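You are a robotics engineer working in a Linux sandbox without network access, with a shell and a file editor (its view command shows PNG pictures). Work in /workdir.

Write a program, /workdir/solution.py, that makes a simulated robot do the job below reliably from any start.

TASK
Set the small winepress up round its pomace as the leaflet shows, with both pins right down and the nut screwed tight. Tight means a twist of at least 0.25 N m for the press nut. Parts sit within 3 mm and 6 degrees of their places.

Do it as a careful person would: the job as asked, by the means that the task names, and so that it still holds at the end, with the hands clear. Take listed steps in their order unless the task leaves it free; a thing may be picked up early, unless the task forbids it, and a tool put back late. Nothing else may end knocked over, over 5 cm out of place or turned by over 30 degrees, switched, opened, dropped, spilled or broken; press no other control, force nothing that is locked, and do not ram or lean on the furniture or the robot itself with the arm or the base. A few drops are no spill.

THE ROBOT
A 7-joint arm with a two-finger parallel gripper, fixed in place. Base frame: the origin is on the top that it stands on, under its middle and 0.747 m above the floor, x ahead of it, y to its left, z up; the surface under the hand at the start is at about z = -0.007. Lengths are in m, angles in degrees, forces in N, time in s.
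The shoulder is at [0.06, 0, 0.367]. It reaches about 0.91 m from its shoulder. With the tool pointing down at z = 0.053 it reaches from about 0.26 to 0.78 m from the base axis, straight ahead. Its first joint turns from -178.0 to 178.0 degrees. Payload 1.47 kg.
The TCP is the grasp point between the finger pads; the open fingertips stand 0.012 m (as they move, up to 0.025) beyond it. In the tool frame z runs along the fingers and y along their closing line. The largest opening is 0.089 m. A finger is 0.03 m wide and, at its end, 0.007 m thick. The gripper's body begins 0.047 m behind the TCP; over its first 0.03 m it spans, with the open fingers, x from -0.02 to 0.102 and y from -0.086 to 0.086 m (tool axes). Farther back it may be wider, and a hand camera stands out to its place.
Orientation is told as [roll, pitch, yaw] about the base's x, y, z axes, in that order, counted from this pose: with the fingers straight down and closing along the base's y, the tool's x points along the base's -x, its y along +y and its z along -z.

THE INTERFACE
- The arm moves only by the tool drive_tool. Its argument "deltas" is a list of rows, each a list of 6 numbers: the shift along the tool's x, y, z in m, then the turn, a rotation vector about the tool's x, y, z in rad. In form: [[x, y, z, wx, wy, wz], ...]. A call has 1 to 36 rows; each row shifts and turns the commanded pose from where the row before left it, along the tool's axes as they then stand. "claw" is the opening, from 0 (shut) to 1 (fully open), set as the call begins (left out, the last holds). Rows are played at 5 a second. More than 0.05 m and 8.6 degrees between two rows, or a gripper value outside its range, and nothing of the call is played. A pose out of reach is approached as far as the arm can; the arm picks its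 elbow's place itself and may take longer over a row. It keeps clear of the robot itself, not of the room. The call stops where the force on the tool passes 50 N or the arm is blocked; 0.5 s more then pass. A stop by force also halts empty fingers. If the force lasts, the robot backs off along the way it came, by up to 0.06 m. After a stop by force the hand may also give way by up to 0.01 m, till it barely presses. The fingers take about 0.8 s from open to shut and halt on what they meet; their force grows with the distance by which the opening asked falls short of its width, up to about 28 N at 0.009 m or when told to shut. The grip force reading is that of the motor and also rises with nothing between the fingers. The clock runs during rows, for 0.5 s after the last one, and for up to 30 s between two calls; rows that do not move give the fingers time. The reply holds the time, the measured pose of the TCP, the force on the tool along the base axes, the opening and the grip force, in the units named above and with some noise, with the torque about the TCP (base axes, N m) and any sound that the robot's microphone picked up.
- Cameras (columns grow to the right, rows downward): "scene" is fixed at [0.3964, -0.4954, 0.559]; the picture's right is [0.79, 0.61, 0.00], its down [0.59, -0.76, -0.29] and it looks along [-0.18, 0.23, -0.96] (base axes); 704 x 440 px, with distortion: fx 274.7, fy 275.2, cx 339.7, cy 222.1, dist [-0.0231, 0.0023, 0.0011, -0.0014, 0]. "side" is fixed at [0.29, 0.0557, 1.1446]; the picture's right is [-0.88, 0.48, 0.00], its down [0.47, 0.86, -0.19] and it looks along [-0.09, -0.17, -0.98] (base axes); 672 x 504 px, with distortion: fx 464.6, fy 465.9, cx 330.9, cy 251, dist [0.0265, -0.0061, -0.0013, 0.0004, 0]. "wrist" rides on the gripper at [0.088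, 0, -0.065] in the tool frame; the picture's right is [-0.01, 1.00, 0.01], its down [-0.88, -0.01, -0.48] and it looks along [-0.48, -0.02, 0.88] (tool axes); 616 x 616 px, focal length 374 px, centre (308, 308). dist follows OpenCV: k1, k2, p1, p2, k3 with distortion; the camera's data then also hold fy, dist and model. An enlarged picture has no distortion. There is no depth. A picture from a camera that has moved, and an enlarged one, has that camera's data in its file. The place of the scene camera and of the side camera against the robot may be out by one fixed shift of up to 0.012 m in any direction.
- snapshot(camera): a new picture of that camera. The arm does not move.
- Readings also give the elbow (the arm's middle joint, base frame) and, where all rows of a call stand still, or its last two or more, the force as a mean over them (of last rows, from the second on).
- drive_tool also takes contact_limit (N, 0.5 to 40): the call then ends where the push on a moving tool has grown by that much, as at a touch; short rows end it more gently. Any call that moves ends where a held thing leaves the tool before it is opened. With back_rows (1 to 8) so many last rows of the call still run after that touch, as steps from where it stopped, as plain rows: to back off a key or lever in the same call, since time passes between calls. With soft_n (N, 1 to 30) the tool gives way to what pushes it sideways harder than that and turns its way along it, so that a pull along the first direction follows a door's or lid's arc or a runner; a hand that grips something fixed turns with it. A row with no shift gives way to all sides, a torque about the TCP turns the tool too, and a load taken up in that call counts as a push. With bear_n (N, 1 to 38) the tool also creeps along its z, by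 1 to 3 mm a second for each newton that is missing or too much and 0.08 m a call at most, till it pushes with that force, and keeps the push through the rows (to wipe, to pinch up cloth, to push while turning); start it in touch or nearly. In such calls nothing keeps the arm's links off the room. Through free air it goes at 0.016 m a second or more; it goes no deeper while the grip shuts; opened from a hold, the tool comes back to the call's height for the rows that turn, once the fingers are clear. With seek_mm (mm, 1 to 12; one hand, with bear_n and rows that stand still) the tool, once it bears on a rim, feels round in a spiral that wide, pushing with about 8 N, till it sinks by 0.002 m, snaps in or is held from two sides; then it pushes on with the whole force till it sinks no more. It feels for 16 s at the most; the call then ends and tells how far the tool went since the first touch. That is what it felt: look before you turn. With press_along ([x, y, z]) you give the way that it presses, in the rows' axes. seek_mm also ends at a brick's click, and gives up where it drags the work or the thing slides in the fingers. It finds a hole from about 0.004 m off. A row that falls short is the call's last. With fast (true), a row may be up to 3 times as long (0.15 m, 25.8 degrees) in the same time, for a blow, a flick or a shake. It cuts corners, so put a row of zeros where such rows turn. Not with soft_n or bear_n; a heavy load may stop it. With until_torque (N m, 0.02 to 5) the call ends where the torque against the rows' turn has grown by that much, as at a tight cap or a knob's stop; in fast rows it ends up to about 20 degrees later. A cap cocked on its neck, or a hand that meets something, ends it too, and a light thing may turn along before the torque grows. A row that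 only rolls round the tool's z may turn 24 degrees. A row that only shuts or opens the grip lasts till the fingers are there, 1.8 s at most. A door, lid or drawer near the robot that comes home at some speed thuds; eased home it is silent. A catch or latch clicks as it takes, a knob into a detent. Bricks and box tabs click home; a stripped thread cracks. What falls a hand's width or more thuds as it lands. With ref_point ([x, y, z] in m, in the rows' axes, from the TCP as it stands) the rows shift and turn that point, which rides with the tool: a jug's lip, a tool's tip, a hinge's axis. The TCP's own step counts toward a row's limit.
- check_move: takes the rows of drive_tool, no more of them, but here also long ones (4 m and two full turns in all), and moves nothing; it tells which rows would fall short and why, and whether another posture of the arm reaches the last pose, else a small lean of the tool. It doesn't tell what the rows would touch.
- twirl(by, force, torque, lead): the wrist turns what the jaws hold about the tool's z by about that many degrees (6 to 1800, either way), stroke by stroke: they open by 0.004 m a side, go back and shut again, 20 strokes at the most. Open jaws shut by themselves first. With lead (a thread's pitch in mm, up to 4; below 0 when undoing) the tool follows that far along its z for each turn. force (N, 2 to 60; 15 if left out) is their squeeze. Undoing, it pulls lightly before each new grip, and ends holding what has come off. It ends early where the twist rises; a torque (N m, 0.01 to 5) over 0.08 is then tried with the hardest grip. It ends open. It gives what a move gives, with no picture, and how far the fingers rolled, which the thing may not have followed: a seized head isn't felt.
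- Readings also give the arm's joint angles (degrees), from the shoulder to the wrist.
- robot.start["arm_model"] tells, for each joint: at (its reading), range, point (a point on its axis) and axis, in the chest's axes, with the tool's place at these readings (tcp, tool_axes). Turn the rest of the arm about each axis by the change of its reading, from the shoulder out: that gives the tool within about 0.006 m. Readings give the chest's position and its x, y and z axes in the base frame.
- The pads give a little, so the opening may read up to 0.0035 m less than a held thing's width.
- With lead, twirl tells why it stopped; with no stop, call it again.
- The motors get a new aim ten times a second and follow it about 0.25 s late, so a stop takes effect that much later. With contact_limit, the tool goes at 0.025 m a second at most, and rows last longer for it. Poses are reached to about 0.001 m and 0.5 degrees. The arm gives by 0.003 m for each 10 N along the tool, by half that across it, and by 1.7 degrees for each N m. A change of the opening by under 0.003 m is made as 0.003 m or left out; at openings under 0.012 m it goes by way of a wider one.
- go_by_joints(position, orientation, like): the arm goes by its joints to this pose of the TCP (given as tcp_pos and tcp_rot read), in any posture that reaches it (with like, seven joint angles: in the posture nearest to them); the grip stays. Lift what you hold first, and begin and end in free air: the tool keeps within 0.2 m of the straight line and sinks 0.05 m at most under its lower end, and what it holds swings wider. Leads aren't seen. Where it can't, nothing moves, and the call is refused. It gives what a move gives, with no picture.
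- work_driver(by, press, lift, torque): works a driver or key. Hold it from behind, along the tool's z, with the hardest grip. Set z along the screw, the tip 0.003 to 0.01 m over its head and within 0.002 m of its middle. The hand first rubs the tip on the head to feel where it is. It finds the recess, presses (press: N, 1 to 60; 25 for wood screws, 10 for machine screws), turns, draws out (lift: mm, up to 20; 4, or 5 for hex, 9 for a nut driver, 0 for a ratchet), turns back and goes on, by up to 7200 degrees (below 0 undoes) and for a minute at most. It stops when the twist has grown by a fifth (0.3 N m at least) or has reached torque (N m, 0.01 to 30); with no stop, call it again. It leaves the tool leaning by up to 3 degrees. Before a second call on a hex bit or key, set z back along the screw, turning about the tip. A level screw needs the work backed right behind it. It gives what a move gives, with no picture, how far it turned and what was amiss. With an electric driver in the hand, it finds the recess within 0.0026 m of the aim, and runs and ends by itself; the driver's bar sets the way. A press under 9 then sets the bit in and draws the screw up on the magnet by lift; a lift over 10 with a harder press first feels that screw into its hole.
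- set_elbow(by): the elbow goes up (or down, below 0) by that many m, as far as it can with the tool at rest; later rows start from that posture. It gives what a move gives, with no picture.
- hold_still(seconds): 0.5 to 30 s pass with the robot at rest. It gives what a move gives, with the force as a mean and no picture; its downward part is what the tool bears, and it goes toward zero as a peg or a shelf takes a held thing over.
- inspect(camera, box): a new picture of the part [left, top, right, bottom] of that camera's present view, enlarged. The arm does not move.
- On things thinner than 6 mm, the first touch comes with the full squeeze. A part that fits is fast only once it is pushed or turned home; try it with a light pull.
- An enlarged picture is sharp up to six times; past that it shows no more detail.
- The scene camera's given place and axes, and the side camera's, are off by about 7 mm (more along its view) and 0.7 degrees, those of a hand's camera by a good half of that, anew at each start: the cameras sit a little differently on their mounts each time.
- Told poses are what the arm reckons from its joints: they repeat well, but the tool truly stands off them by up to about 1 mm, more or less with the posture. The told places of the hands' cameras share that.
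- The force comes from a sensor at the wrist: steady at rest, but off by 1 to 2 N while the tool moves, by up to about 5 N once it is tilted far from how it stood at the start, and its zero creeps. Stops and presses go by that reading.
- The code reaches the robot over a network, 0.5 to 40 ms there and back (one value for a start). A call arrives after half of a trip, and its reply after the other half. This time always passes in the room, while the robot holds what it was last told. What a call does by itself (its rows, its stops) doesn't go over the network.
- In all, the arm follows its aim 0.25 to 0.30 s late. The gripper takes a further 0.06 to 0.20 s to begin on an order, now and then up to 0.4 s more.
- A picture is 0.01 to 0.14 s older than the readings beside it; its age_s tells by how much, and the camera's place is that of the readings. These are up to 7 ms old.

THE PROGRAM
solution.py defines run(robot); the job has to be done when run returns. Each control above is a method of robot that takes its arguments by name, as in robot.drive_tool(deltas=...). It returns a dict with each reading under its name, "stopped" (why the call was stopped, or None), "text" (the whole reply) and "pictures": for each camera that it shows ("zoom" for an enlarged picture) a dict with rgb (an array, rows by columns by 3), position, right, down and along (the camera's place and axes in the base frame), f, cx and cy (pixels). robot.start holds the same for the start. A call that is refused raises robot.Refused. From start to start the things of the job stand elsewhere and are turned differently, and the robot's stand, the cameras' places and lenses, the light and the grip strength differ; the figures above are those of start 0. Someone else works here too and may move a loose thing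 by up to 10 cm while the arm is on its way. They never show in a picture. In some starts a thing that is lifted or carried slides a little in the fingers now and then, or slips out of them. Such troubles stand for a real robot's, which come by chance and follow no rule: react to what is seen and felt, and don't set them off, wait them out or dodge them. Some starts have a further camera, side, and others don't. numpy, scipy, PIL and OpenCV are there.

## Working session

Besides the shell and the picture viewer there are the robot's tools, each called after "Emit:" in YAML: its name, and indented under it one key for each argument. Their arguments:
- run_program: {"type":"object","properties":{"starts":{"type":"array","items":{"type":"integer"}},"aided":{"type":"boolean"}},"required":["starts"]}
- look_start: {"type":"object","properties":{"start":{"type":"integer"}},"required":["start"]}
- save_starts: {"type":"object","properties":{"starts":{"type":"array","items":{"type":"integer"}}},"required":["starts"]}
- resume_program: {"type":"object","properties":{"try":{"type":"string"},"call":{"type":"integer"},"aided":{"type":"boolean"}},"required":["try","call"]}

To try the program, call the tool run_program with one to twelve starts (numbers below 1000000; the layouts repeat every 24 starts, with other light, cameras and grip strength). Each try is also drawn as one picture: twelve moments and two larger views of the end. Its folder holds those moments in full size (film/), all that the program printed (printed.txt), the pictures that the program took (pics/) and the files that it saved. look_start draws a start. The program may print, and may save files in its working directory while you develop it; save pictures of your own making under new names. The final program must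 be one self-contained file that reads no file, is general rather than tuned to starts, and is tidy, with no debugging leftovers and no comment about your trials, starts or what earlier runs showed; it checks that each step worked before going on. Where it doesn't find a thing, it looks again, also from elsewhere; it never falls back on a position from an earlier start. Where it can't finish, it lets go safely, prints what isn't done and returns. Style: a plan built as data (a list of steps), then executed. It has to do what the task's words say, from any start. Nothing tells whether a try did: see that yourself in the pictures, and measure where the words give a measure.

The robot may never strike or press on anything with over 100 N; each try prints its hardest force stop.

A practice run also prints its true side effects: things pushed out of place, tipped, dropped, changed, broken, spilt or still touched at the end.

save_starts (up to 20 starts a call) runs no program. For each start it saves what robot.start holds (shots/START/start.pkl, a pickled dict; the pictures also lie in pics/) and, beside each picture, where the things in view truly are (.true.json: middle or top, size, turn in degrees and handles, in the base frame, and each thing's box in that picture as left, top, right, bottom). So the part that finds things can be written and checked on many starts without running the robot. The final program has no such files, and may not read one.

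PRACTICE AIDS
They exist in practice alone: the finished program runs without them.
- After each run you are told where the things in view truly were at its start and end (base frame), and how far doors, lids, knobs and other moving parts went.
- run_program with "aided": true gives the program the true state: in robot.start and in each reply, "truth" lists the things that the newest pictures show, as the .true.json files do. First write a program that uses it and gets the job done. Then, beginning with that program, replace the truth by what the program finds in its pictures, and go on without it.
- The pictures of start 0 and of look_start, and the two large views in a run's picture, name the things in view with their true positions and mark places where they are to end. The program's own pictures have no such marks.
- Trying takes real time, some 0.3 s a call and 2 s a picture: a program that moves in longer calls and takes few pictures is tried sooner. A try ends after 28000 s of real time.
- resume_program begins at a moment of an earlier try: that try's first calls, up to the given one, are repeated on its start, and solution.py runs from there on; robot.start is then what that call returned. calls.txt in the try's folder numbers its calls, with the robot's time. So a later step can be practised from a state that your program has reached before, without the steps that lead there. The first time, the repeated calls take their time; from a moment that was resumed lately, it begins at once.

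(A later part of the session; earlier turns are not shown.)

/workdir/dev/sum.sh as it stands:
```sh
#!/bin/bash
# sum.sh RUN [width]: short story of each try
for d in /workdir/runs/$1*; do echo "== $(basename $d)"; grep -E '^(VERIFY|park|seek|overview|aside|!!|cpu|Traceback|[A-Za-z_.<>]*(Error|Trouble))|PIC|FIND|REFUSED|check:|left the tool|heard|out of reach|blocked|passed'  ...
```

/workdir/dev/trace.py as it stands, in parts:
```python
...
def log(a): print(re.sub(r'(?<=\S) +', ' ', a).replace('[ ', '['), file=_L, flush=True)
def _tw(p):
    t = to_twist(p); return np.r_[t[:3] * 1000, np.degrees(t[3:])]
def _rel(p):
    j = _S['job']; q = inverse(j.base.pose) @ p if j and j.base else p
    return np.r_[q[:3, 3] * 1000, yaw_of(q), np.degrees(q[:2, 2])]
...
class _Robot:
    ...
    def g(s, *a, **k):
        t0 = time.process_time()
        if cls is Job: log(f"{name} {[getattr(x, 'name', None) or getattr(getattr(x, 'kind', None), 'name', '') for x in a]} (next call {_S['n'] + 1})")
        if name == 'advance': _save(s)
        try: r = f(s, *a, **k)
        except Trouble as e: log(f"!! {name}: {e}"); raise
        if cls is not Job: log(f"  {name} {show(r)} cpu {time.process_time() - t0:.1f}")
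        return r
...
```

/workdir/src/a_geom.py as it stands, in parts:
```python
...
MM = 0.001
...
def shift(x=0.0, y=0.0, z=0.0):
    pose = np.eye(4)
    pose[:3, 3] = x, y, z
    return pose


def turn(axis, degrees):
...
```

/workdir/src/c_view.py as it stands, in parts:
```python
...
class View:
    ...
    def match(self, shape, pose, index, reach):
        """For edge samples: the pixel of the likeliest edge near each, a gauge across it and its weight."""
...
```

```bash
cd /workdir && dev/sum.sh 017 150
```

```text
== 017_start2
overview [] (next call 1)
 #36 62.8 se0 {by: 0.2} T[-366.9 146.3 170.6 56.6 -14.0 -21.0] F[-0.1,0.1,0.0] Mz-0.01 o22.0 g0 [4,-1,29,152,-59,25,109] out of reach,approached as fa
VERIFY cage half [0.9 0.7] t=101
 #69 107.7 se0 {by: 0.2} T[195.6 35.8 263.7 30.4 -16.6 -10.2] F[-0.3,0.3,0.1] Mz0.0 o88.7 g0 [-1,4,-47,133,8,24,-6] out of reach,approached as far as 
 #73 110.6 se0 {by: 0.2} T[292.2 93.2 266.3 30.5 8.5 4.7] F[0.2,0.2,0.2] Mz0.0 o88.7 g0 [-32,48,-29,60,21,86,-10] out of reach,approached as far as th
  PIC74x2 pin 0.87 d=[1.4 0.2 0.3 0.0 -1.2 0.0] at[357.5 -47.0 5.4 101.7 0.2 -1.2] err[-0.6 -0.5 0.0] yaw74.2 tilt 1.2/1
VERIFY cage half [2.0 0.5] t=156
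!! advance: the cage half does not sit in its place
 #108 161.5 se0 {by: 0.2} T[-56.3 -8.1 308.4 -22.8 -18.0 7.4] F[-0.2,0.2,0.0] Mz0.01 o88.7 g0 [110,57,-132,156,24,62,56] out of reach,approached as fa
 #112 164.7 se0 {by: 0.2} T[47.5 -51.1 310.6 -22.1 9.2 -3.7] F[0.2,0.4,0.1] Mz0.0 o88.7 g0 [116,18,-169,138,11,68,41] out of reach,approached as far a
 #116 169.6 se0 {by: 0.2} T[40.6 -65.4 208.5 0.1 33.1 -0.1] F[0.3,0.6,0.3] Mz0.04 o22.3 g0 [91,-13,-148,126,6,76,20] out of reach,approached as far as
VERIFY cage half [1.6 0.6] t=182
 #130 187.9 se0 {by: 0.2} T[308.4 -108.8 273.1 11.8 -19.3 -4.2] F[0.0,0.2,0.1] Mz-0.01 o88.7 g0 [83,-13,-149,121,-12,28,8] out of reach,approached as 
 #134 191.2 se0 {by: 0.2} T[273.7 -172.9 244.2 11.7 -28.0 -21.0] F[-0.3,0.1,0.1] Mz0.01 o88.7 g0 [74,-7,-148,134,67,17,-74] out of reach,approached as
  PIC135x2 pin 0.67 d=[0.7 -0.5 0.0 -0.2 -0.5 0.0] at[358.4 -46.4 5.5 101.7 0.2 -1.8] err[-0.3 -0.8 0.1] yaw74.2 tilt 1.8/1
 #138 196.6 se0 {by: 0.2} T[367.6 -91.9 189.4 101.8 0.4 -0.1] F[0.1,0.1,0.1] Mz-0.01 o25.9 g0 [101,-42,-163,83,-13,58,-82] out of reach,approached as 
  PIC139x1 pin 0.68 d=[1.0 0.2 -0.0 -0.0 -0.0 -0.2] at[367.0 -97.0 5.1 101.5 0.4 -0.3] err[-0.6 0.8 -0.3] yaw90.0 tilt 0.5/1
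 #143 202.8 dr7 H[367.3 -97.2 42.5 101.4 0.4 -0.2] F[0.0,0.2,0.0] Mz-0.01 o0.0 g23 stopped in row 5: the held thing left the tool
!! advance: the fingers do not hold the pin
seek ['pin'] (next call 145)
 #147 206.9 se0 {by: 0.2} T[348.1 -155.2 311.3 71.7 -6.3 -18.7] F[0.0,0.1,0.0] Mz-0.01 o88.7 g0 [81,-23,-155,96,11,56,-75] out of reach,approached as 
 #151 210.2 se0 {by: 0.2} T[383.5 -48.4 313.3 71.7 2.9 9.4] F[0.1,0.2,0.2] Mz0.0 o88.7 g0 [108,-52,-151,46,-30,93,-45] out of reach,approached as far 
  PIC152x2 pin 0.80 d=[4.1 -1.2 -0.0 -0.7 -1.5 0.0] at[358.7 -42.1 5.6 101.7 -0.2 -3.4] err[2.2 -0.2 0.1] yaw74.2 tilt 3.4/1
 #155 214.3 se0 {by: 0.2} T[333.4 -59.3 313.7 131.5 -6.6 7.5] F[-0.1,0.3,0.1] Mz0.0 o88.7 g0 [94,-28,-146,88,-27,67,-98] out of reach,approached as fa
 #159 218.7 se0 {by: 0.2} T[317.5 -246.9 252.5 71.7 -14.0 -41.6] F[-0.1,0.3,0.4] Mz-0.04 o88.7 g0 [55,-29,-147,107,44,55,-117] out of reach,approached
  FIND160 pin close=True ok=True 0.77 at[367.5 -95.6 5.2 102.1 0.9 -1.8] err[-0.6 -0.2 -0.3] yaw89.6 tilt 2.0/2 cpu 0
 #163 223.0 se0 {by: 0.2} T[343.9 -105.3 273.6 76.2 -4.7 -19.0] F[-0.1,0.0,0.3] Mz-0.01 o88.7 g0 [83,-27,-152,98,8,51,-74] out of reach,approached as 
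 #167 226.3 se0 {by: 0.2} T[370.3 4.7 276.3 76.3 2.3 10.0] F[0.1,0.0,0.1] Mz-0.01 o88.7 g0 [112,-53,-152,50,-29,88,-44] out of reach,approached as far
  PIC168x2 pin 0.92 d=[-6.0 3.1 0.5 1.5 2.9 -0.1] at[356.9 -48.7 5.7 101.7 0.7 -0.3] err[-1.2 0.0 0.3] yaw74.1 tilt 0.8/1
 #171 229.7 se0 {by: 0.2} T[358.0 -45.3 189.6 101.7 0.6 -0.3] F[0.0,0.2,0.1] Mz0.0 o25.9 g0 [100,-44,-156,82,-19,59,-75] out of reach,approached as fa
 #180 242.6 se0 {by: 0.2} H[85.0 0.5 173.2 0.2 0.1 -0.2] F[0.1,0.0,-0.3] Mz-0.01 o15.7 g28 [100,11,-146,133,8,57,26] out of reach,approached as far as
VERIFY pin [0.4 1.5] t=270
 #197 274.3 se0 {by: 0.2} T[308.5 -111.0 272.2 11.3 -19.1 -4.2] F[-0.2,-0.1,0.1] Mz0.01 o88.7 g0 [80,-13,-146,121,-14,29,10] out of reach,approached a
 #201 278.3 se0 {by: 0.2} T[402.5 -136.8 275.2 -48.2 6.7 -7.5] F[0.0,0.2,0.2] Mz-0.01 o88.7 g0 [97,-50,-162,53,-6,84,57] out of reach,approached as fa
 #205 285.0 se0 {by: 0.2} T[370.3 -95.3 187.9 101.8 1.6 -1.5] F[0.2,-0.2,0.2] Mz0.0 o25.6 g0 [95,-44,-156,81,-17,60,-81] out of reach,approached as fa
  PIC206x1 pin 0.84 d=[1.3 -0.6 -0.1 -0.2 -0.1 -6.3] at[367.1 -95.7 5.3 95.8 1.4 -1.3] err[-0.2 -0.4 -0.2] yaw82.2 tilt 1.9/2
 #214 299.9 se0 {by: 0.2} H[-84.7 -0.8 174.9 179.8 0.0 -0.1] F[0.0,0.1,-0.3] Mz-0.01 o16.0 g28 [141,40,-166,156,9,64,-134] out of reach,approached as 
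  PIC220x1 pin (held) 0.85 d=[-0.2 -0.0 0.9 0.3 2.0 0.0] at[-89.1 -0.8 148.0 179.7 2.1 0.2] err[0.1 -0.5 -1.3] yaw82.2 tilt 2.1/1
VERIFY pin [1.3 2.1] t=332
 #235 349.0 se0 {by: 0.2} T[240.8 -226.8 232.7 -126.6 11.6 15.8] F[-0.1,0.1,-0.2] Mz0.01 o88.4 g0 [-40,25,-37,107,-1,66,130] out of reach,approached a
 #239 352.4 se0 {by: 0.2} T[129.5 -283.3 227.2 -126.2 -17.8 1.0] F[-0.1,0.2,-0.1] Mz0.01 o88.4 g0 [-60,-18,-32,159,-19,19,132] out of reach,approached
 #243 359.8 se0 {by: 0.2} T[224.1 -264.2 113.7 32.2 8.2 5.3] F[0.4,0.2,0.3] Mz0.02 o24.8 g0 [-56,30,-25,119,10,42,-42] out of reach,approached as far 
 #251 367.9 dr22 H[143.9 -289.7 200.1 -57.3 -0.3 0.3] F[0.0,0.4,-0.4] Mz0.01 o0.0 g23 [-49,5,-33,125,-4,59,-34] stopped in row 5: the held thing left 
!! advance: the fingers do not hold the board
seek ['board'] (next call 253)
 #255 372.1 se0 {by: 0.2} T[131.8 -322.8 431.2 53.3 -11.8 -15.6] F[0.1,0.2,0.1] Mz-0.01 o88.4 g0 [-71,-24,-27,125,9,70,-74] out of reach,approached as
 #265 380.7 se0 {by: 0.2} T[230.5 -417.9 372.9 113.2 17.5 -40.3] F[0.0,0.7,0.2] Mz-0.05 o88.4 g0 [-112,52,-5,41,33,130,-140] out of reach,approached a
  FIND266 board close=True ok=True 0.87 at[247.2 -247.3 60.2 -40.2 36.9 43.8] err[-0.1 0.2 1.7] yaw-0.7 tilt 90.6/90 cpu 5
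 #269 399.0 se0 {by: 0.2} T[-112.9 2.1 282.6 137.9 24.0 -1.8] F[0.4,0.3,0.0] Mz0.03 o88.4 g0 [-59,-26,22,148,27,77,-113] out of reach,approached as fa
 #273 402.8 se0 {by: 0.2} T[-217.0 43.0 232.5 -162.1 0.2 15.7] F[0.0,0.1,-0.1] Mz0.01 o88.4 g0 [-31,-22,37,150,12,64,-125] out of reach,approached as 
  PIC274x2 pin 0.73 d=[-5.4 0.8 0.2 0.2 2.7 0.0] at[-80.9 -0.4 46.7 179.6 -2.4 0.4] err[0.4 -2.6 -1.6] yaw78.1 tilt 2.4/0
 #277 409.1 se0 {by: 0.2} T[-250.8 -18.0 103.9 -172.5 -28.4 -3.8] F[0.1,0.0,-0.1] Mz0.0 o24.8 g0 [-2,-6,34,172,-55,32,-25] out of reach,approached as 
  PIC304x1 board (held) 0.86 d=[-3.9 -0.0 0.1 -0.0 2.2 0.0] at[0.2 2.1 122.9 -179.8 0.1 2.2] err[3.1 0.1 2.8] yaw-0.3 tilt 2.2/1
  PIC319x1 board (held) 0.88 d=[-0.1 0.0 3.9 0.0 0.9 -0.7] at[0.3 0.8 119.2 -179.3 -0.5 1.2] err[5.3 0.7 -0.4] yaw0.2 tilt 1.2/0
  PIC326x1 board FAIL 0.41 d=[0.0 -0.0 0.0 -0.0 0.0 0.0] at[0.9 0.1 120.4 -179.7 -0.1 -0.2] err[5.5 0.9 0.2] yaw-0.2 tilt 0.3/0
VERIFY board [1.3 1.1] t=473
!! advance: the board does not sit in its place
  PIC332x2 board 0.78 d=[1.2 5.3 0.1 -0.0 -0.0 0.1] at[-0.3 -5.2 120.5 -179.6 -0.1 -0.2] err[0.1 1.0 0.3] yaw-0.1 tilt 0.3/0
  PIC332x2 pin 0.65 d=[-0.4 -0.9 0.0 -0.3 -0.0 0.0] at[85.0 -1.2 47.1 0.2 -0.3 0.6] err[0.4 -0.3 -1.0] yaw75.7 tilt 0.6/0
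 #338 494.0 se0 {by: 0.2} T[48.1 -55.5 354.0 -22.8 9.1 -3.8] F[0.4,0.1,-0.2] Mz0.01 o88.7 g0 [-28,-22,-22,133,0,74,53] out of reach,approached as far 
  PIC339x2 pin 0.68 d=[-0.2 -1.1 -0.0 0.1 0.0 -0.0] at[84.7 -2.3 47.1 0.2 -0.3 0.5] err[-0.8 -0.3 -1.0] yaw75.7 tilt 0.5/0
  PIC339x2 pin 0.56 d=[-0.2 0.6 0.0 -1.0 0.1 -0.0] at[-80.7 -1.0 46.7 179.6 -2.6 -0.6] err[0.9 -1.9 -1.4] yaw81.1 tilt 2.6/0
 #342 499.7 se0 {by: 0.2} T[0.7 -44.0 243.2 90.1 0.1 -0.3] F[0.4,0.3,-0.2] Mz0.0 o25.2 g0 [-18,-27,-26,156,-15,50,-43] out of reach,approached as far 
VERIFY board [1.4 0.9] t=513
 #356 521.4 se0 {by: 0.2} T[227.1 -280.7 238.5 59.7 -9.8 -16.7] F[0.2,0.0,-0.4] Mz0.0 o88.7 g0 [-48,9,-44,128,36,46,-99] out of reach,approached as fa
 #360 524.3 se0 {by: 0.2} T[284.1 -183.3 241.6 59.5 5.0 8.7] F[0.3,0.2,-0.5] Mz0.01 o88.7 g0 [-43,26,-32,102,6,62,-57] out of reach,approached as far 
 #364 533.8 se0 {by: 0.2} T[300.6 -161.6 73.2 -140.4 23.6 37.8] F[2.7,-0.1,1.5] Mz0.09 o24.8 g0 [-50,79,-22,44,-11,99,152] out of reach,approached as 
park [''] (next call 371)
 #374 552.4 se0 {by: 0.2} H[95.8 -227.7 51.1 -101.6 0.3 0.1] F[0.1,0.0,-1.0] Mz-0.01 o14.4 g28 [-110,14,34,154,-130,33,-27] out of reach,approached as
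  PIC375x1 board (held) 0.88 d=[0.1 -0.0 0.6 0.3 -4.8 -0.3] at[98.8 -229.6 47.9 -101.5 -3.8 2.6] err[-0.9 -1.0 -0.3] yaw-0.0 tilt 4.5/4
 #385 567.2 se0 {by: 0.2} T[100.2 -189.0 234.1 118.4 -4.8 8.8] F[0.3,0.1,-0.4] Mz0.0 o88.7 g0 [-92,-18,24,153,-4,40,-106] out of reach,approached as f
 #397 585.0 se0 {by: 0.2} H[-0.3 15.0 184.3 -0.2 -0.0 0.2] F[0.5,0.0,-0.8] Mz0.0 o14.8 g28 [-74,-6,46,137,-2,55,-38] out of reach,approached as far as
  PIC399x1 board (held) 0.84 d=[-0.7 -0.0 -0.4 0.5 3.5 2.9] at[-2.2 16.7 182.4 -3.1 -0.1 -3.3] err[-0.6 -0.3 -0.1] yaw0.4 tilt 3.3/3
VERIFY board [1.5 1.5] t=609
 #420 618.2 se0 {by: 0.2} T[-431.2 150.2 227.7 115.6 8.7 -17.7] F[0.3,0.1,0.0] Mz0.01 o88.4 g0 [-2,-13,44,154,26,17,-19] out of reach,approached as fa
 #424 622.1 se0 {by: 0.2} T[-508.1 209.3 230.0 175.7 -9.6 0.8] F[0.4,0.0,-0.1] Mz-0.01 o88.4 g0 [14,21,34,110,-22,60,-38] out of reach,approached as f
 #428 625.8 se0 {by: 0.2} T[-464.5 211.0 101.1 140.0 -5.8 5.0] F[0.7,-0.1,-0.2] Mz-0.01 o88.4 g0 [31,30,8,117,-10,40,-15] out of reach,approached as f
  PIC434x1 block (held) 0.94 d=[-1.7 0.0 1.7 -0.1 0.9 -0.1] at[-454.8 202.8 18.0 140.3 0.5 -0.6] err[-0.9 -2.1 -1.5] yaw-0.3 tilt 0.8/0
 #437 641.0 se0 {by: 0.2} H[38.3 -1.0 187.9 -0.2 0.1 -0.1] F[0.6,0.3,-0.4] Mz0.02 o77.9 g28 [-16,-6,-28,140,3,52,34] out of reach,approached as far as
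  PIC439x1 block (held) 0.88 d=[-0.2 0.0 4.0 0.2 1.2 0.2] at[38.2 -0.9 183.9 -0.4 -1.1 -0.3] err[-0.0 2.7 -1.8] yaw-0.0 tilt 1.1/1
  PIC448x1 block (held) 0.92 d=[1.2 0.0 0.3 -0.1 -2.8 -0.1] at[27.3 0.1 139.1 0.2 2.9 0.0] err[-0.8 1.6 -2.6] yaw-0.3 tilt 2.9/1
  PIC458x1 block 0.96 d=[2.0 -0.4 0.3 0.0 0.1 0.1] at[29.3 -0.6 134.5 0.1 0.6 0.1] err[-0.3 0.2 -2.3] yaw0.5 tilt 0.6/0
VERIFY block [1.8 0.7] t=665
 #461 673.2 se0 {by: 0.2} T[-484.0 82.8 232.3 6.6 -5.3 -0.7] F[0.3,0.1,-0.1] Mz0.0 o88.0 g0 [15,-6,36,140,-1,48,123] out of reach,approached as far as
 #465 677.2 se0 {by: 0.2} T[-531.4 101.7 224.8 66.6 -15.9 1.4] F[0.3,-0.1,-0.2] Mz-0.01 o88.0 g0 [21,13,38,122,-20,63,83] out of reach,approached as f
 #469 681.1 se0 {by: 0.2} T[-487.5 80.1 101.2 17.8 -7.9 -2.5] F[0.0,0.0,-0.1] Mz0.01 o88.0 g0 [25,17,25,142,-32,29,139] out of reach,approached as far
VERIFY block [1.7 0.3] t=719
 #502 723.3 se0 {by: 0.2} T[214.8 -60.2 232.1 19.3 -4.6 -1.6] F[0.4,0.0,-0.2] Mz-0.01 o88.0 g0 [-23,11,-37,125,10,42,-7] out of reach,approached as fa
 #506 727.2 se0 {by: 0.2} T[127.1 -165.6 251.5 19.2 -25.0 -24.5] F[0.1,0.0,-0.1] Mz0.0 o88.0 g0 [-48,-24,-27,163,54,17,-70] out of reach,approached as
 #510 732.1 se0 {by: 0.2} T[220.1 -59.4 95.9 78.1 0.1 0.1] F[0.4,0.2,-0.1] Mz0.0 o41.2 g0 [-38,31,-20,121,20,31,-73] out of reach,approached as far as
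VERIFY plate [0.4 1.9] t=766
 #538 773.3 se0 {by: 0.2} T[-323.4 136.4 258.4 23.7 -30.0 -13.4] F[0.3,-0.2,-0.5] Mz0.0 o88.7 g0 [-2,-14,42,146,-33,52,116] out of reach,approached as
 #550 789.4 se0 {by: 0.2} H[-0.7 -0.8 244.3 -0.4 0.1 0.1] F[0.5,-0.1,-2.4] Mz0.01 o30.4 g28 [-12,-25,-24,149,-12,54,-128] out of reach,approached as f
  PIC552x1 nut (held) 0.92 d=[-0.3 0.2 3.8 -0.1 -0.8 0.1] at[-0.1 -0.6 240.5 -0.5 -0.8 -0.0] err[-0.3 0.3 -1.2] yaw-0.0 tilt 0.7/1
  PIC562x1 nut (held) 0.92 d=[-0.2 -0.1 -0.9 -0.2 3.1 -0.1] at[-0.4 0.1 207.4 178.6 0.7 -0.3] err[0.5 0.5 -1.2] yaw0.1 tilt 0.8/0
  PIC604x1 nut (held) 0.90 d=[1.1 0.1 2.1 0.3 1.2 0.1] at[-0.4 0.4 202.4 179.4 0.6 -1.3] err[0.4 0.2 -0.2] yaw-0.1 tilt 1.4/0
  PIC618x1 nut (held) FAIL 0.26 d=[0.0 0.0 -0.0 -0.0 0.0 0.0] at[-1.2 1.4 200.8 -179.3 1.5 -1.6] err[1.2 1.0 -0.8] yaw54.1 tilt 2.3/0
!! advance: the nut is not in the fingers as it was
 #619 886.0 dr5 H[-4.9 -0.6 226.7 -179.4 2.2 -1.6] F[0.4,0.2,-0.7] Mz0.0 o0.0 g16 stopped in row 5: the held thing left the tool
seek ['nut'] (next call 621)
  PIC626x2 plate 0.65 d=[-5.6 -2.0 0.0 -0.0 0.0 0.0] at[-5.3 -2.0 170.7 -0.3 -0.2 0.1] err[0.4 0.1 0.2] yaw-72.9 tilt 0.2/0
  PIC626x2 pin 0.57 d=[-1.4 0.4 -0.0 0.4 -1.2 -0.0] at[83.3 -1.9 47.1 0.2 -1.5 0.1] err[0.8 -1.2 -1.0] yaw74.6 tilt 1.5/0
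  FIND632 nut close=True ok=True 0.83 at[-4.8 -2.4 200.2 127.2 0.9 -0.1] err[-0.0 0.1 -1.4] yaw-0.5 tilt 1.0/0 cpu 21
 #635 921.7 se0 {by: 0.2} T[-3.7 -7.5 432.3 102.2 1.1 -4.8] F[0.5,0.4,-0.4] Mz0.0 o88.4 g0 [-20,-33,-15,130,-4,79,-56] out of reach,approached as far 
 #639 925.4 se0 {by: 0.2} T[19.7 -112.8 400.8 102.4 6.8 -32.2] F[0.3,0.5,0.0] Mz-0.02 o88.4 g0 [-27,-52,-42,144,3,73,-82] out of reach,approached as f
  PIC640x2 pin 0.67 d=[-0.1 0.8 -0.0 0.3 0.1 -0.0] at[83.2 -1.1 47.1 0.2 -1.4 -0.2] err[1.2 -1.1 -1.0] yaw74.6 tilt 1.4/0
  PIC640x2 pin 0.67 d=[3.7 -1.0 0.1 -0.4 -1.8 -0.1] at[-85.6 -0.8 46.7 179.5 -1.7 -1.8] err[2.6 -0.6 -1.3] yaw80.9 tilt 2.5/0
 #643 929.9 se0 {by: 0.2} T[-3.8 -1.8 291.9 127.2 0.7 -0.3] F[0.2,0.4,-0.4] Mz0.0 o41.2 g0 [-12,-26,-23,147,-11,58,-76] out of reach,approached as far
  PIC649x1 press base FAIL 0.27 d=[0.0 0.0 0.0 0.0 0.0 0.0] at[0.0 0.0 0.0 -0.0 -0.0 0.0] err[2.5 -3.3 19.4] yaw-0.6 tilt 0.0/0
  PIC651x1 press base FAIL 0.33 d=[0.0 0.0 0.0 0.0 0.0 0.0] at[0.0 0.0 0.0 -0.0 -0.0 0.0] err[2.5 -3.3 19.4] yaw-0.6 tilt 0.0/0
  PIC658x1 press base FAIL 0.30 d=[0.0 0.0 0.0 0.0 0.0 0.0] at[0.0 0.0 0.0 -0.0 -0.0 0.0] err[2.5 -3.3 19.4] yaw-0.6 tilt 0.0/0
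  PIC665x1 press base FAIL 0.29 d=[0.0 0.0 0.0 0.0 0.0 0.0] at[0.0 0.0 0.0 -0.0 -0.0 0.0] err[2.5 -3.3 19.4] yaw-0.6 tilt 0.0/0
  PIC674x1 press base FAIL 0.32 d=[0.0 0.0 0.0 0.0 0.0 0.0] at[0.0 0.0 0.0 -0.0 -0.0 0.0] err[2.5 -4.3 19.4] yaw-0.6 tilt 0.0/0
  PIC674x1 nut 0.93 d=[-1.1 -0.5 -0.2 0.2 0.3 7.7] at[-4.4 -2.6 197.1 -22.9 0.2 0.3] err[0.1 0.1 -1.4] yaw-0.6 tilt 0.4/0
VERIFY nut [5.1 0.3] t=972
!! advance: the nut does not sit in its place
  PIC680x2 pin 0.73 d=[-3.6 0.9 0.1 0.6 1.6 -0.0] at[79.5 -0.2 47.1 0.2 0.2 -0.8] err[0.1 0.8 -1.0] yaw74.5 tilt 0.8/0
  PIC680x2 pin 0.66 d=[0.2 0.1 0.0 -0.2 0.0 -0.0] at[-85.8 -0.9 46.8 179.5 -1.8 -2.0] err[2.2 -0.5 -1.3] yaw80.9 tilt 2.7/0
  PIC688x1 press base FAIL 0.21 d=[0.0 0.0 0.0 0.0 0.0 0.0] at[0.0 0.0 0.0 -0.0 -0.0 0.0] err[2.5 -4.3 19.4] yaw-0.6 tilt 0.0/0
  PIC692x1 press base FAIL 0.23 d=[0.0 0.0 0.0 0.0 0.0 0.0] at[0.0 0.0 0.0 -0.0 -0.0 0.0] err[2.5 -3.3 19.4] yaw-0.6 tilt 0.0/0
  PIC692x1 nut 0.94 d=[0.5 -0.1 0.0 0.0 0.0 7.7] at[-4.6 -2.1 196.7 -22.9 0.7 -0.1] err[0.4 0.3 -1.8] yaw-0.6 tilt 0.7/0
VERIFY nut [5.1 1.0] t=989
!! advance: the nut does not sit in its place
  PIC698x2 pin 0.67 d=[0.3 0.3 0.0 0.3 -0.1 0.0] at[79.8 0.1 47.1 0.2 0.1 -1.1] err[1.1 0.7 -1.0] yaw74.5 tilt 1.1/0
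  PIC706x1 press base FAIL 0.19 d=[0.0 0.0 0.0 0.0 0.0 0.0] at[0.0 0.0 0.0 -0.0 -0.0 0.0] err[2.5 -3.3 19.4] yaw-0.6 tilt 0.0/0
  PIC710x1 press base FAIL 0.27 d=[0.0 0.0 0.0 0.0 0.0 0.0] at[0.0 0.0 0.0 -0.0 -0.0 0.0] err[2.5 -3.3 19.4] yaw-0.6 tilt 0.0/0
  PIC710x1 nut 0.92 d=[-0.4 -0.1 -0.1 0.0 -0.2 3.2] at[-4.8 -2.3 196.6 -22.9 0.8 -0.1] err[0.2 0.4 -2.0] yaw-0.5 tilt 0.9/0
VERIFY nut [5.4 1.3] t=1007
!! advance: the nut does not sit in its place
  PIC716x2 pin 0.63 d=[-0.1 0.3 -0.0 0.1 0.1 -0.0] at[79.7 0.3 47.1 0.2 0.2 -1.2] err[1.3 0.7 -1.0] yaw74.5 tilt 1.2/0
  PIC724x1 press base FAIL 0.22 d=[0.0 0.0 0.0 0.0 0.0 0.0] at[0.0 0.0 0.0 -0.0 -0.0 0.0] err[2.5 -3.3 19.4] yaw-0.6 tilt 0.0/0
  PIC728x1 press base FAIL 0.27 d=[0.0 0.0 0.0 0.0 0.0 0.0] at[0.0 0.0 0.0 -0.0 -0.0 0.0] err[2.5 -3.3 19.4] yaw-0.6 tilt 0.0/0
  PIC728x1 nut 0.93 d=[-0.8 -0.2 -0.1 0.0 -0.0 4.1] at[-4.9 -2.2 196.9 -22.9 0.7 0.0] err[0.4 0.5 -1.6] yaw0.4 tilt 0.8/0
VERIFY nut [5.4 0.8] t=1024
!! advance: the nut does not sit in its place
  PIC734x2 pin 0.64 d=[0.4 0.3 0.0 0.1 -0.2 0.0] at[80.1 0.7 47.1 0.2 -0.0 -1.3] err[1.5 0.6 -1.0] yaw74.5 tilt 1.3/0
  PIC734x2 pin 0.66 d=[-0.0 -0.1 0.0 0.0 -0.0 0.0] at[-85.8 -0.4 46.8 179.5 -1.7 -2.2] err[2.6 -0.5 -1.2] yaw80.9 tilt 2.7/0
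  PIC742x1 press base FAIL 0.25 d=[0.0 0.0 0.0 0.0 0.0 0.0] at[0.0 0.0 0.0 -0.0 -0.0 0.0] err[2.5 -3.3 19.4] yaw-0.6 tilt 0.0/0
  PIC746x1 press base FAIL 0.25 d=[0.0 0.0 0.0 0.0 0.0 0.0] at[0.0 0.0 0.0 -0.0 -0.0 0.0] err[2.5 -4.3 19.4] yaw-0.6 tilt 0.0/0
VERIFY nut [5.1 0.6] t=1041
!! advance: the nut does not sit in its place
  PIC752x2 pin 0.65 d=[0.5 0.2 -0.1 0.1 -0.2 0.0] at[80.6 0.8 47.0 0.2 -0.3 -1.4] err[0.7 0.4 -1.1] yaw74.5 tilt 1.4/0
  PIC752x2 pin 0.70 d=[0.7 4.0 0.1 1.7 -0.3 0.0] at[-86.5 -4.4 46.8 179.6 -1.4 -0.5] err[0.3 -0.5 -1.2] yaw80.9 tilt 1.4/0
  PIC760x1 press base FAIL 0.23 d=[0.0 0.0 0.0 0.0 0.0 0.0] at[0.0 0.0 0.0 -0.0 -0.0 0.0] err[2.5 -4.3 19.4] yaw-0.6 tilt 0.0/0
  PIC764x1 press base FAIL 0.25 d=[0.0 0.0 0.0 0.0 0.0 0.0] at[0.0 0.0 0.0 -0.0 -0.0 0.0] err[1.5 -5.3 19.4] yaw3.4 tilt 0.0/0
  PIC764x1 nut FAIL 0.16 d=[0.0 0.0 0.0 -0.0 0.0 -0.0] at[-4.5 -2.7 195.8 -62.3 0.3 -0.5] err[-2.1 -1.9 -2.7] yaw-26.9 tilt 0.6/0
VERIFY nut [5.3 1.8] t=1059
!! advance: the nut does not sit in its place
cpu 137
== 017_start5
overview [] (next call 1)
 #30 56.3 se0 {by: 0.2} T[304.6 -45.9 264.9 139.9 15.0 -12.5] F[-0.1,0.9,-0.3] Mz-0.02 o88.8 g0 [-49,44,-31,68,34,90,-144] out of reach,approached as 
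 #34 59.5 se0 {by: 0.2} T[218.3 26.3 266.8 139.7 -7.5 6.4] F[-0.2,-0.6,0.7] Mz0.0 o88.8 g0 [-36,15,-14,110,-7,52,-108] out of reach,approached as far 
  PIC35x2 pin 0.84 d=[-1.7 1.1 -0.0 0.4 0.7 0.0] at[412.1 -153.1 5.1 84.4 0.5 0.7] err[0.3 -1.2 0.5] yaw60.8 tilt 0.8/2
 #38 65.3 se0 {by: 0.2} T[295.5 -30.7 169.9 15.5 24.1 6.8] F[0.0,1.0,0.0] Mz0.04 o21.6 g0 [-57,64,-8,44,7,99,-2] out of reach,approached as far as the
VERIFY cage half [1.1 0.7] t=105
 #74 111.0 se0 {by: 0.2} T[-361.6 171.1 267.1 156.3 -9.1 3.9] F[-0.2,-0.5,0.6] Mz0.0 o88.8 g0 [-6,-10,35,136,-2,59,-50] out of reach,approached as far
 #78 115.4 se0 {by: 0.2} T[-276.1 172.5 170.3 78.5 4.9 24.3] F[-0.3,-0.5,0.7] Mz-0.03 o22.5 g0 [-13,17,25,125,-3,66,12] out of reach,approached as far
VERIFY cage half [0.7 0.4] t=148
 #107 154.6 se0 {by: 0.2} T[342.3 -201.6 274.4 -0.1 -20.0 0.1] F[-0.3,-0.7,0.5] Mz0.01 o88.8 g0 [-55,20,-23,109,14,32,-10] out of reach,approached as 
  PIC111x2 pin 0.85 d=[2.3 4.2 0.3 2.4 -1.0 0.0] at[407.7 -149.9 5.6 84.4 2.8 -0.5] err[1.4 0.6 0.7] yaw60.7 tilt 2.9/2
!! advance: the pin does not go right down
aside ['pin', ''] (next call 228)
Traceback (most recent call last):
AttributeError: 'NoneType' object has no attribute 'way'
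cpu 25
```

View /workdir/runs/017_start2/film.png

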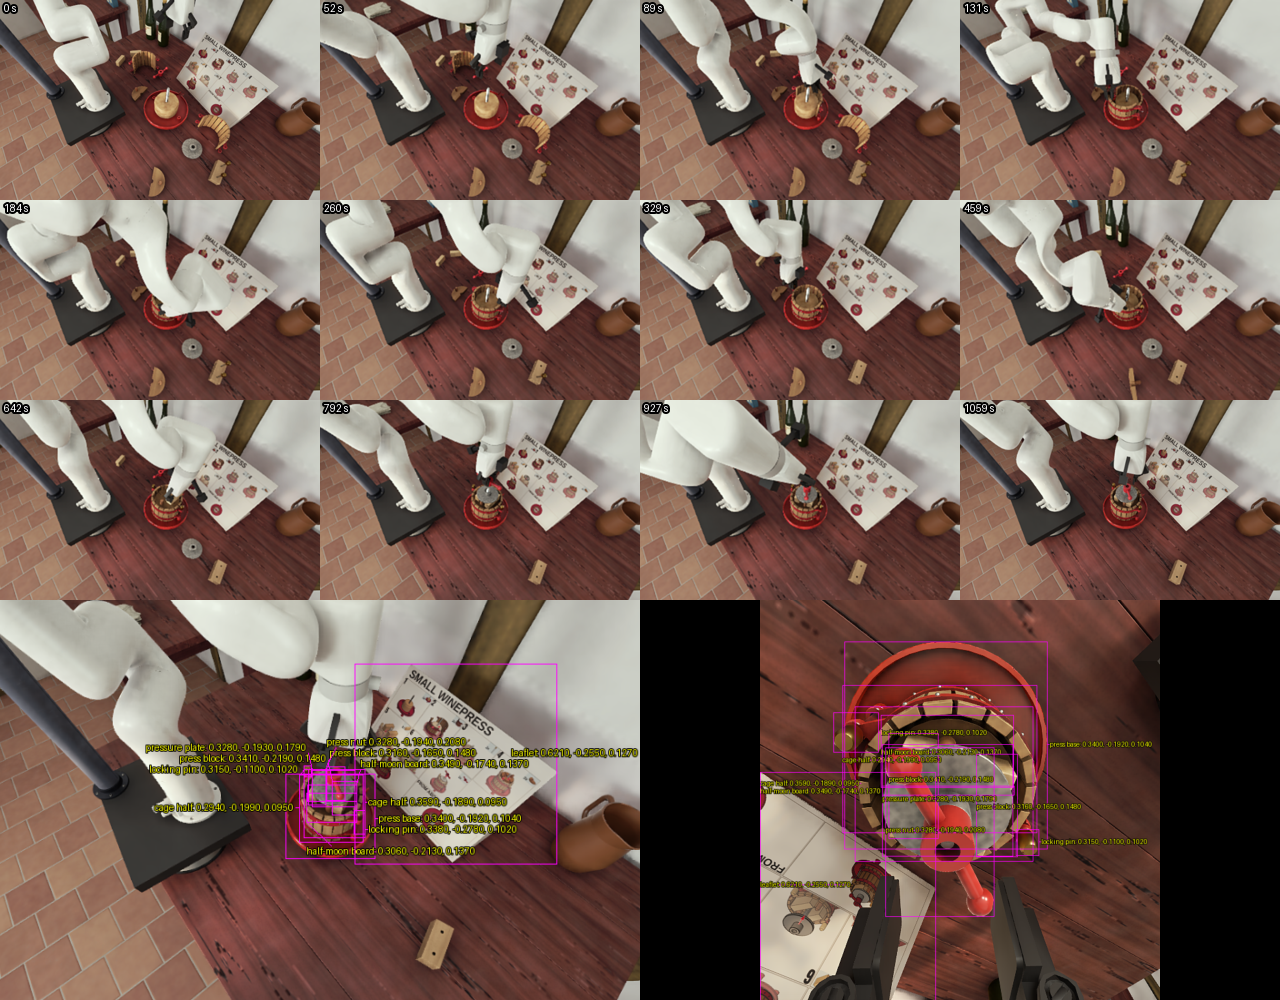

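```bash
cd /workdir && cat > dev/sum.sh <<'E'
#!/bin/bash
# sum.sh RUN [width]: short story of each try
for d in /workdir/runs/$1*; do echo "== $(basename $d)"; grep -v ' se0 ' $d/log.txt | grep -E '^(VERIFY|park|seek|overview|aside|!!|cpu|Traceback|[A-Za-z_.<>]*(Error|Trouble))|FAIL|FIND|REFUSED|check:|left the tool|heard|out of reach|blocked|passed' | sed -E 's/^VERIFY (cage )?/V /; s/ \(next call ([0-9]+)\)/@\1/; s/ d=\[[^]]*\].*//; s/^ +(#[0-9]+) [0-9.]+ .*g[0-9]+ (\[[^]]*\])? ?/\1 /; s/ at\[[^]]*\]//; s/ close=True ok=/ /; s/stopped in row [0-9]+: //; s/ ?\[(.., )*.?.?\]//' | cut -c1-${2:-90} | tr '\n' ';' | sed 's/; */; /g'; echo; done
E
cat > dev/l.sh <<'E'
#!/bin/bash
# l.sh RUNDIRPREFIX from to [width]: log lines between two call numbers
awk -v a=$2 -v b=$3 '{ if (match($0,/^ +(#|pic|PIC|FIND)[0-9]+/)) { s=substr($0,RSTART,RLENGTH); gsub(/[^0-9]/,"",s); n=s+0 } if (n>=a && n<=b) print }' /workdir/runs/$1*/log.txt | grep -vE '^  (route|outlook)|se0' | sed -E 's/^ +//; s/stopped in row/row/; s/([[ ,])-?0\.0/\10/g' | cut -c1-${4:-150}
E
chmod +x dev/*.sh; dev/l.sh 017_start2 556 619 | grep -vE 'pic.*base|dr2 |dr9 T|claw: 0.46'; dev/l.sh 017_start2 644 692 200| grep -E 'bear_n'
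```

```text
#556 796.2 dr6 {cl3} H[0.2 -0.3 221.6 -0.5 -0.1 -0.1] F[0.4,0,-2.4] Mz0.01 o30.4 g28 
pic557x1 nut (held) 0.92 d=[-0.1 0 0.5 -0.2 -1.1 0] at[0.8 -0.3 221.1 -0.5 -1.2 -0.2] err[0.4 -1.1 -1.5] yaw-0.0 tilt 1.2/0
#558 797.7 dr4 {cl6} H[0.3 -0.3 221.9 -0.5 -0.1 0.2] F[0.3,0,-2.3] Mz0.01 o30.4 g28 
#559 800.5 dr14 {cl3} H[0.4 -0.4 208.1 -0.5 -0.1 0.2] F[1.1,-0.7,-3.0] Mz0.0 o30.4 g28 row 11: touch
pic560x1 nut (held) 0.92 d=[-0.4 -0.1 0.5 -0.2 -1.2 0] at[1.2 -0.4 207.6 -0.5 -1.2 0] err[0.4 -0.4 -2.0] yaw-0.0 tilt 1.2/0
#561 803.2 dr9 {bear_n: 4,until_torque: 0.4} H[-1.4 0.1 206.6 178.6 3.7 -0.6] F[-0.9,-5.2,1.3] Mz0.02 o30.4 g28 [-37,-18,-1,151,1,47,42] 
PIC562x1 nut (held) 0.92 d=[-0.2 -0.1 -0.9 -0.2 3.1 -0.1] at[-0.4 0.1 207.4 178.6 0.7 -0.3] err[0.5 0.5 -1.2] yaw0.1 tilt 0.8/0
#566 810.1 dr1 {cl5} T[-1.0 -0.4 240.3 179.2 1.6 -0.1] F[0.2,0.1,-0.5] Mz0.0 o41.2 g0 
#567 811.2 dr1 {claw: 0} T[-1.0 -0.2 240.3 179.2 1.6 -0.1] F[1.5,0.5,-0.5] Mz0.0 o30.4 g28 
#568 813.6 dr9 {bear_n: 4,until_torque: 0.4} H[0 -0.3 206.2 178.1 2.0 -0.2] F[-0.2,-5.9,2.1] Mz0.05 o30.4 g28 [-32,-18,-6,151,-1,47,43] 
pic569x1 nut (held) 0.93 d=[-0.7 -0.2 -0.5 -0.1 1.5 -0.7] at[-0.2 -0.2 206.7 178.8 0.5 -0.1] err[0.4 0.2 -0.9] yaw0.3 tilt 0.5/0
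#573 820.3 dr1 {cl5} T[-1.3 -0.3 236.5 179.3 1.6 0] F[0.6,0.2,-0.5] Mz0.01 o41.2 g0 
#574 821.5 dr1 {claw: 0} T[-1.2 -0.1 236.5 179.2 1.6 0] F[1.4,0.5,-0.6] Mz0.0 o30.4 g28 
#575 823.8 dr9 {bear_n: 4,until_torque: 0.4} H[-0.5 -0.1 205.9 178.1 1.9 -0.3] F[-1.3,-5.1,4.7] Mz0.06 o30.4 g28 [-28,-17,-9,152,-2,46,45] 
pic576x1 nut (held) 0.92 d=[-0.3 -0.2 0.2 0 1.5 -0.6] at[-0.4 0.1 205.7 178.7 0.4 -0.3] err[0.6 0.2 -0.9] yaw0.1 tilt 0.5/0
#580 830.5 dr1 {cl5} T[-1.2 -0.5 233.1 179.2 1.4 0] F[0.6,0,-0.5] Mz0.0 o41.2 g0 
#581 831.7 dr1 {claw: 0} T[-1.3 -0.3 233.0 179.2 1.4 0] F[2.1,0.6,-0.3] Mz0.01 o30.4 g28 
#582 834.0 dr9 {bear_n: 4,until_torque: 0.4} H[-0.7 -0.3 204.6 178.0 1.8 -0.2] F[0.5,-5.7,2.9] Mz0.05 o30.4 g28 [-26,-17,-12,152,-4,45,45] 
pic583x1 nut (held) 0.93 d=[-0.1 -0.1 -0.5 0 1.1 -0.8] at[-0.5 -0.3 205.0 178.8 0.7 -0.2] err[0.3 0.3 -0.6] yaw0.3 tilt 0.7/0
#587 840.7 dr1 {cl5} T[-1.6 -1.0 228.9 179.2 1.4 0.2] F[0.4,0.1,-0.3] Mz0.01 o41.2 g0 
#588 841.9 dr1 {claw: 0} T[-1.4 0.1 229.1 179.3 1.4 0] F[2.2,2.2,-0.4] Mz-0.02 o30.4 g28 
#589 844.2 dr9 {bear_n: 4,until_torque: 0.4} H[0.4 0.3 203.8 178.8 1.4 -0.3] F[0.2,-6.1,2.7] Mz0.05 o30.4 g28 [-23,-17,-14,152,-4,44,45] 
pic590x1 nut (held) 0.91 d=[-0.7 0.1 -0.1 0.3 1.1 -0.5] at[-0.1 0.2 203.9 179.3 0.4 -0.6] err[0.4 0 -0.7] yaw-0.2 tilt 0.8/0
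#594 850.9 dr1 {cl5} T[-1.1 -0.6 225.3 179.3 1.5 0] F[0.6,0,-0.3] Mz0.01 o41.2 g0 
#595 852.5 dr1 {claw: 0} T[-1.1 0 224.7 179.4 1.5 -0.1] F[2.8,0.9,-0.5] Mz0.02 o30.4 g28 
#596 854.8 dr9 {bear_n: 4,until_torque: 0.4} H[-0.3 -0.2 203.2 179.5 2.0 0.3] F[1.6,-3.8,3.2] Mz0.04 o30.4 g28 [-22,-16,-16,152,-5,44,46] 
pic597x1 nut (held) 0.92 d=[-0.2 0 0.1 0.1 1.2 -0.1] at[-0.3 -0.2 203.1 179.6 0.7 0.2] err[0.2 0.1 -0.5] yaw0.0 tilt 0.8/0
#601 861.5 dr1 {cl5} T[-1.0 -0.9 221.1 179.4 1.6 -0.1] F[0.3,0.3,-0.3] Mz0.01 o40.9 g0 
#602 862.7 dr1 {claw: 0} T[-1.2 -0.1 221.4 179.4 1.5 -0.2] F[3.2,0.8,-0.4] Mz0.01 o30.4 g28 
#603 865.0 dr9 {bear_n: 4,until_torque: 0.4} H[-1.5 0.5 204.5 179.6 1.8 -0.9] F[1.4,0,5.4] Mz0.07 o30.4 g28 [-20,-16,-18,153,-6,44,46] 
PIC604x1 nut (held) 0.90 d=[1.1 0.1 2.1 0.3 1.2 0.1] at[-0.4 0.4 202.4 179.4 0.6 -1.3] err[0.4 0.2 -0.2] yaw-0.1 tilt 1.4/0
#608 871.7 dr1 {cl5} T[-0.9 -1.1 219.6 179.2 1.4 0] F[0.3,0.3,-0.6] Mz0.0 o40.9 g0 
#609 872.9 dr1 {claw: 0} T[-1.2 -0.5 219.9 179.2 1.4 0] F[3.0,1.2,-0.5] Mz0.02 o31.7 g28 
#610 875.2 dr9 {bear_n: 4,until_torque: 0.4} H[-0.3 -1.0 201.8 179.5 1.9 0.7] F[1.2,-3.7,3.7] Mz0.12 o30.4 g28 [-18,-16,-20,153,-6,43,47] 
pic611x1 nut (held) 0.92 d=[0.3 -0.2 0.3 -0.3 1.3 -1.1] at[0.1 -0.8 201.4 -179.4 0.6 0.9] err[-0.3 -0.1 -0.1] yaw1.0 tilt 1.1/0
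#615 881.0 dr1 {cl5} T[-1.3 -1.2 249.7 179.9 1.6 -0.1] F[-0.1,0.5,-0.1] Mz0.01 o41.2 g0 row 1: touch
#616 882.1 dr1 {claw: 0} T[-1.1 -0.2 250.4 179.5 1.5 -0.3] F[2.5,1.1,1.4] Mz0.01 o32.0 g28 
#617 884.5 dr9 {bear_n: 4,until_torque: 0.4} H[-1.2 1.4 200.8 -179.3 1.5 -1.6] F[2.4,-3.6,5.3] Mz0.04 o32.0 g28 [-20,-20,-18,151,-7,49,47] 
PIC618x1 nut (held) FAIL 0.26 d=[0 0 0 0 0 0] at[-1.2 1.4 200.8 -179.3 1.5 -1.6] err[1.2 1.0 -0.8] yaw54.1 tilt 2.3/0
!! advance: the nut is not in the fingers as it was
#619 886.0 dr5 H[-4.9 -0.6 226.7 -179.4 2.2 -1.6] F[0.4,0.2,-0.7] Mz0.0 o0.0 g16 row 5: the held thing left the tool
#650 938.1 dr9 {bear_n: 4,until_torque: 0.4} H[-4.1 -2.2 199.9 -53.0 0.8 -0.9] F[-1.2,2.1,2.5] Mz0.03 o30.4 g28 [-38,-18,2,153,1,45,94] 
#657 948.1 dr9 {bear_n: 4,until_torque: 0.4} H[-3.6 -2.8 197.9 -53.1 0.5 -0.1] F[1.2,3.6,2.4] Mz0.04 o30.4 g28 [-35,-18,-2,154,0,44,95] 
#664 958.4 dr9 {bear_n: 4,until_torque: 0.4} H[-3.3 -2.7 197.8 -53.7 0.3 0.1] F[0.1,3.6,4.8] Mz0.01 o30.4 g29 [-33,-17,-4,154,-1,44,96] 
#671 968.6 dr9 {bear_n: 4,until_torque: 0.4} H[-3.3 -2.5 196.3 -30.7 0 0.6] F[1.3,-0.2,-0.2] Mz-0.06 o31.1 g28 [-28,-17,-9,154,-3,44,75] row 9: the torque grew by the amount asked
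#689 986.3 dr9 {bear_n: 4,until_torque: 0.4} H[-5.0 -1.8 196.8 -30.6 0.7 -0.1] F[0.4,-0.2,-0.1] Mz-0.05 o31.1 g28 [-28,-18,-9,154,-4,44,75] row 2: the torque grew by the amount asked
```

```bash
cd /workdir && dev/l.sh 017_start5 90 140 125 | grep -vE 'pic.*base|^(grasp|advance|choose|let_go)' | sed -E 's/ Mz[-0-9.]+//; s/ g28//' | grep -vE '^#1(0[3-9]|1[0-8])|^pic11[1-9]'
```

```text
#90 131.7 dr4 {cl6} H[-0.6 -21.9 89.5 179.9 0.3 -0.1] F[-0.4,1.2,-2.6] o12.3 
#91 133.0 dr4 {cl6} H[0.2 -21.9 90.2 179.9 0.3 -0.1] F[-0.4,0.9,-2.7] o12.3 
#92 135.8 dr11 {cl3} H[-0.3 -21.3 46.4 179.9 0.3 -0.1] F[-0.2,1.4,-2.6] o12.3 
pic93x1 cage half (held) 0.86 d=[-0.3 0 -0.1 0 -0.1 0] at[-0.6 -21.3 46.7 179.8 0.3 -0.1] err[-0.2 -0.8 -0.5] yaw0.2 tilt 0.4
#94 137.2 dr4 {cl6} H[0 -21.7 46.3 179.8 0.3 -0.1] F[-0.6,1.4,-3.0] o12.3 
#95 139.0 dr6 {cl3} H[0.1 0.6 46.2 179.8 0.3 0] F[-0.9,0.8,-2.7] o12.3 
pic96x1 cage half (held) 0.88 d=[-0.2 -0.1 -0.2 0 0 0] at[0.2 0.7 46.6 179.8 0.3 0] err[-0.3 -0.5 0.4] yaw0.1 tilt 0.3/0
#97 140.5 dr4 {cl6} H[0.2 0.6 47.0 179.8 0.3 -0.2] F[-0.3,1.1,-2.9] o12.3 
#98 141.8 dr4 {cl6} H[-0.9 0.7 46.4 179.8 0.3 -0.2] F[-0.3,1.0,-3.3] o12.3 
#99 143.1 dr4 {cl6} H[-0.2 0.2 46.6 179.8 0.3 -0.1] F[-0.4,1.2,-3.6] o12.3 
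#100 144.5 dr4 {cl6} H[0 0.2 46.6 179.8 0.2 -0.1] F[-0.4,1.1,-3.5] o12.3 
#101 145.5 dr4 {cl3} H[-0.2 0.6 45.7 179.8 0.3 -0.2] F[-0.1,0.8,-3.0] o12.3 row 3: touch
#102 146.7 dr1 {claw: 0.25} H[0 0.7 45.8 179.8 0.3 -0.2] F[-0.2,0.9,-0.7] o21.9 g0 
pic104x1 cage half 0.81 d=[-0.2 0.2 -0.9 0.1 0.2 0.1] at[0.2 0.5 44.8 179.9 0.1 0] err[-0.6 -0.6 -0.4] yaw0.2 tilt 0.1/0
VERIFY cage half [0.7 0.4] t=148
PIC111x2 pin 0.85 d=[2.3 4.2 0.3 2.4 -1.0 0] at[407.7 -149.9 5.6 84.4 2.8 -0.5] err[1.4 0.6 0.7] yaw60.7 tilt 2.9/2
#121 172.3 dr17 H[85.3 -0.1 172.3 0.2 -0.3 0] F[-0.5,-0.3,-0.5] o15.9 g27 [-44,-8,-4,131,-1,57,30] 
#122 173.0 dr1 {cl3} H[85.5 -0.2 172.3 0.2 -0.3 0] F[-0.5,-0.3,-0.4] o15.9 
pic123x1 pin (held) 0.93 d=[-0.4 0.2 0.3 0.2 0 -0.8] at[85.1 0.1 172.1 0.9 -0.3 -0.3] err[0.6 0.4 -0.7] yaw-88.7 tilt 0.4/0
#124 174.5 dr4 {cl6} H[85.1 -1.1 172.9 0.2 -0.3 0.2] F[-0.4,-0.3,-0.1] o15.9 
#125 175.8 dr4 {cl6} H[85.1 -0.2 172.6 0.2 -0.3 0.2] F[-0.4,-0.6,-0.2] o15.9 
#126 177.2 dr4 {cl6} H[86.1 -0.2 173.5 0.2 -0.3 0.2] F[-0.3,-0.4,-0.3] o15.9 
#127 179.1 dr7 {cl3} H[85.4 -0.8 148.8 0.2 -0.2 0.2] F[-0.6,-0.1,-0.1] o15.9 
pic128x1 pin (held) 0.92 d=[-1.0 -0.1 0.4 0 0.2 -0.2] at[84.7 -0.8 148.4 0.5 -0.4 0.3] err[0.2 0.9 -0.3] yaw-88.2 tilt 0.4/0
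#129 180.5 dr4 {cl6} H[86.4 -1.0 148.5 0.5 -0.5 0.3] F[-0.4,-0.1,-0.3] o15.9 
#130 181.9 dr4 {cl6} H[86.4 -1.0 148.5 0.5 -0.5 0.3] F[-0.5,-0.2,-0.3] o15.9 
#131 183.2 dr4 {cl6} H[85.3 -0.5 149.2 0.5 -0.5 0.3] F[-0.4,-0.2,-0.4] o15.9 
#132 184.6 dr4 {cl6} H[86.5 0.2 148.8 0.5 -0.5 0.3] F[-0.5,0.2,-0.3] o15.9 
#133 185.9 dr4 {cl6} H[85.2 -0.8 149.5 0.5 -0.5 0.3] F[-0.3,0.1,-0.2] o15.9 
#134 187.2 dr4 {cl6} H[86.1 -1.1 149.3 0.5 -0.5 0.3] F[-0.2,-0.1,-0.4] o15.9 
#135 188.9 dr36 {cl3} H[86.5 -0.8 144.0 0.5 -0.5 0.3] F[-0.3,-0.1,0.4] o15.9 row 6: touch
pic136x1 pin (held) 0.95 d=[0.1 0.1 0.1 -0.2 -0.2 -0.8] at[86.1 -1.4 143.9 1.3 -0.2 0.5] err[0.2 0.5 -0.8] yaw-87.4 tilt 0.5/
#137 190.4 dr4 {cl6} H[85.1 -0.1 144.8 0.8 0.3 0] F[0,-0.1,-0.4] o15.9 
#138 191.7 dr4 {cl6} H[85.0 0.1 145.6 0.8 0.3 0] F[-0.2,0,-0.6] o15.9 
#139 193.1 dr4 {cl6} H[85.9 -0.1 145.1 0.8 0.3 0] F[-0.5,0,-0.8] o15.9 g29 
#140 195.4 dr36 {cl3} H[86.1 0.7 134.4 0.8 0.3 -0.1] F[-0.3,0.1,0.6] o15.9 row 9: touch
```

```bash
cd /workdir && sed -n 128,133p runs/017_start5/calls.txt | cut -c1-250; cat > dev/t8.py <<'E'

def run(robot):
    np.set_printoptions(suppress=True, precision=2, linewidth=200)
    r = robot.hold_still(seconds=0.5)
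    def P(r):
        p = shift(*r['tcp_pos']); p[:3, :3] = Rotation.from_euler('xyz', r['tcp_rot'], degrees=True).as_matrix(); return p @ turn('y', 180)
    p0 = P(r); R = p0[:3, :3]; cmd = np.zeros(3); f = open('log.txt', 'w')
    def mv(d, rest=0, **k):
        nonlocal cmd
        row = (R.T @ np.array(d) * MM).round(4); cmd = cmd + R @ row / MM
        r = robot.drive_tool(deltas=[[*row.tolist(), 0, 0, 0]] + [[0] * 6] * rest, **k)
        print(d, rest, k or '', 'err', (P(r) - p0)[:3, 3] / MM - cmd, file=f)
    mv([0, 0, 10])
    for k in ({}, {'contact_limit': 6}):
        for d in ([1, 0, 0], [1, 0, 0], [-1, 0, 0], [-1, 0, 0], [0, 1, 0], [0, -1, 0], [0, -1, 0], [0, 1, 0], [0,0,0], [0,0,0]):
            mv(d, 3, **k)
    for d in ([0, 0, 10], [0, 0, -10], [10, 0, 0], [-10, 0, 0]):
        mv(d); mv([0, 0, 0], 3); mv([0, 0, 0], 10)
E
cat src/a_geom.py dev/t8.py > solution.py
```

```text
128 179.1 s snapshot
129 180.5 s drive_tool
130 181.9 s drive_tool
131 183.2 s drive_tool
132 184.6 s drive_tool
133 185.9 s drive_tool
```

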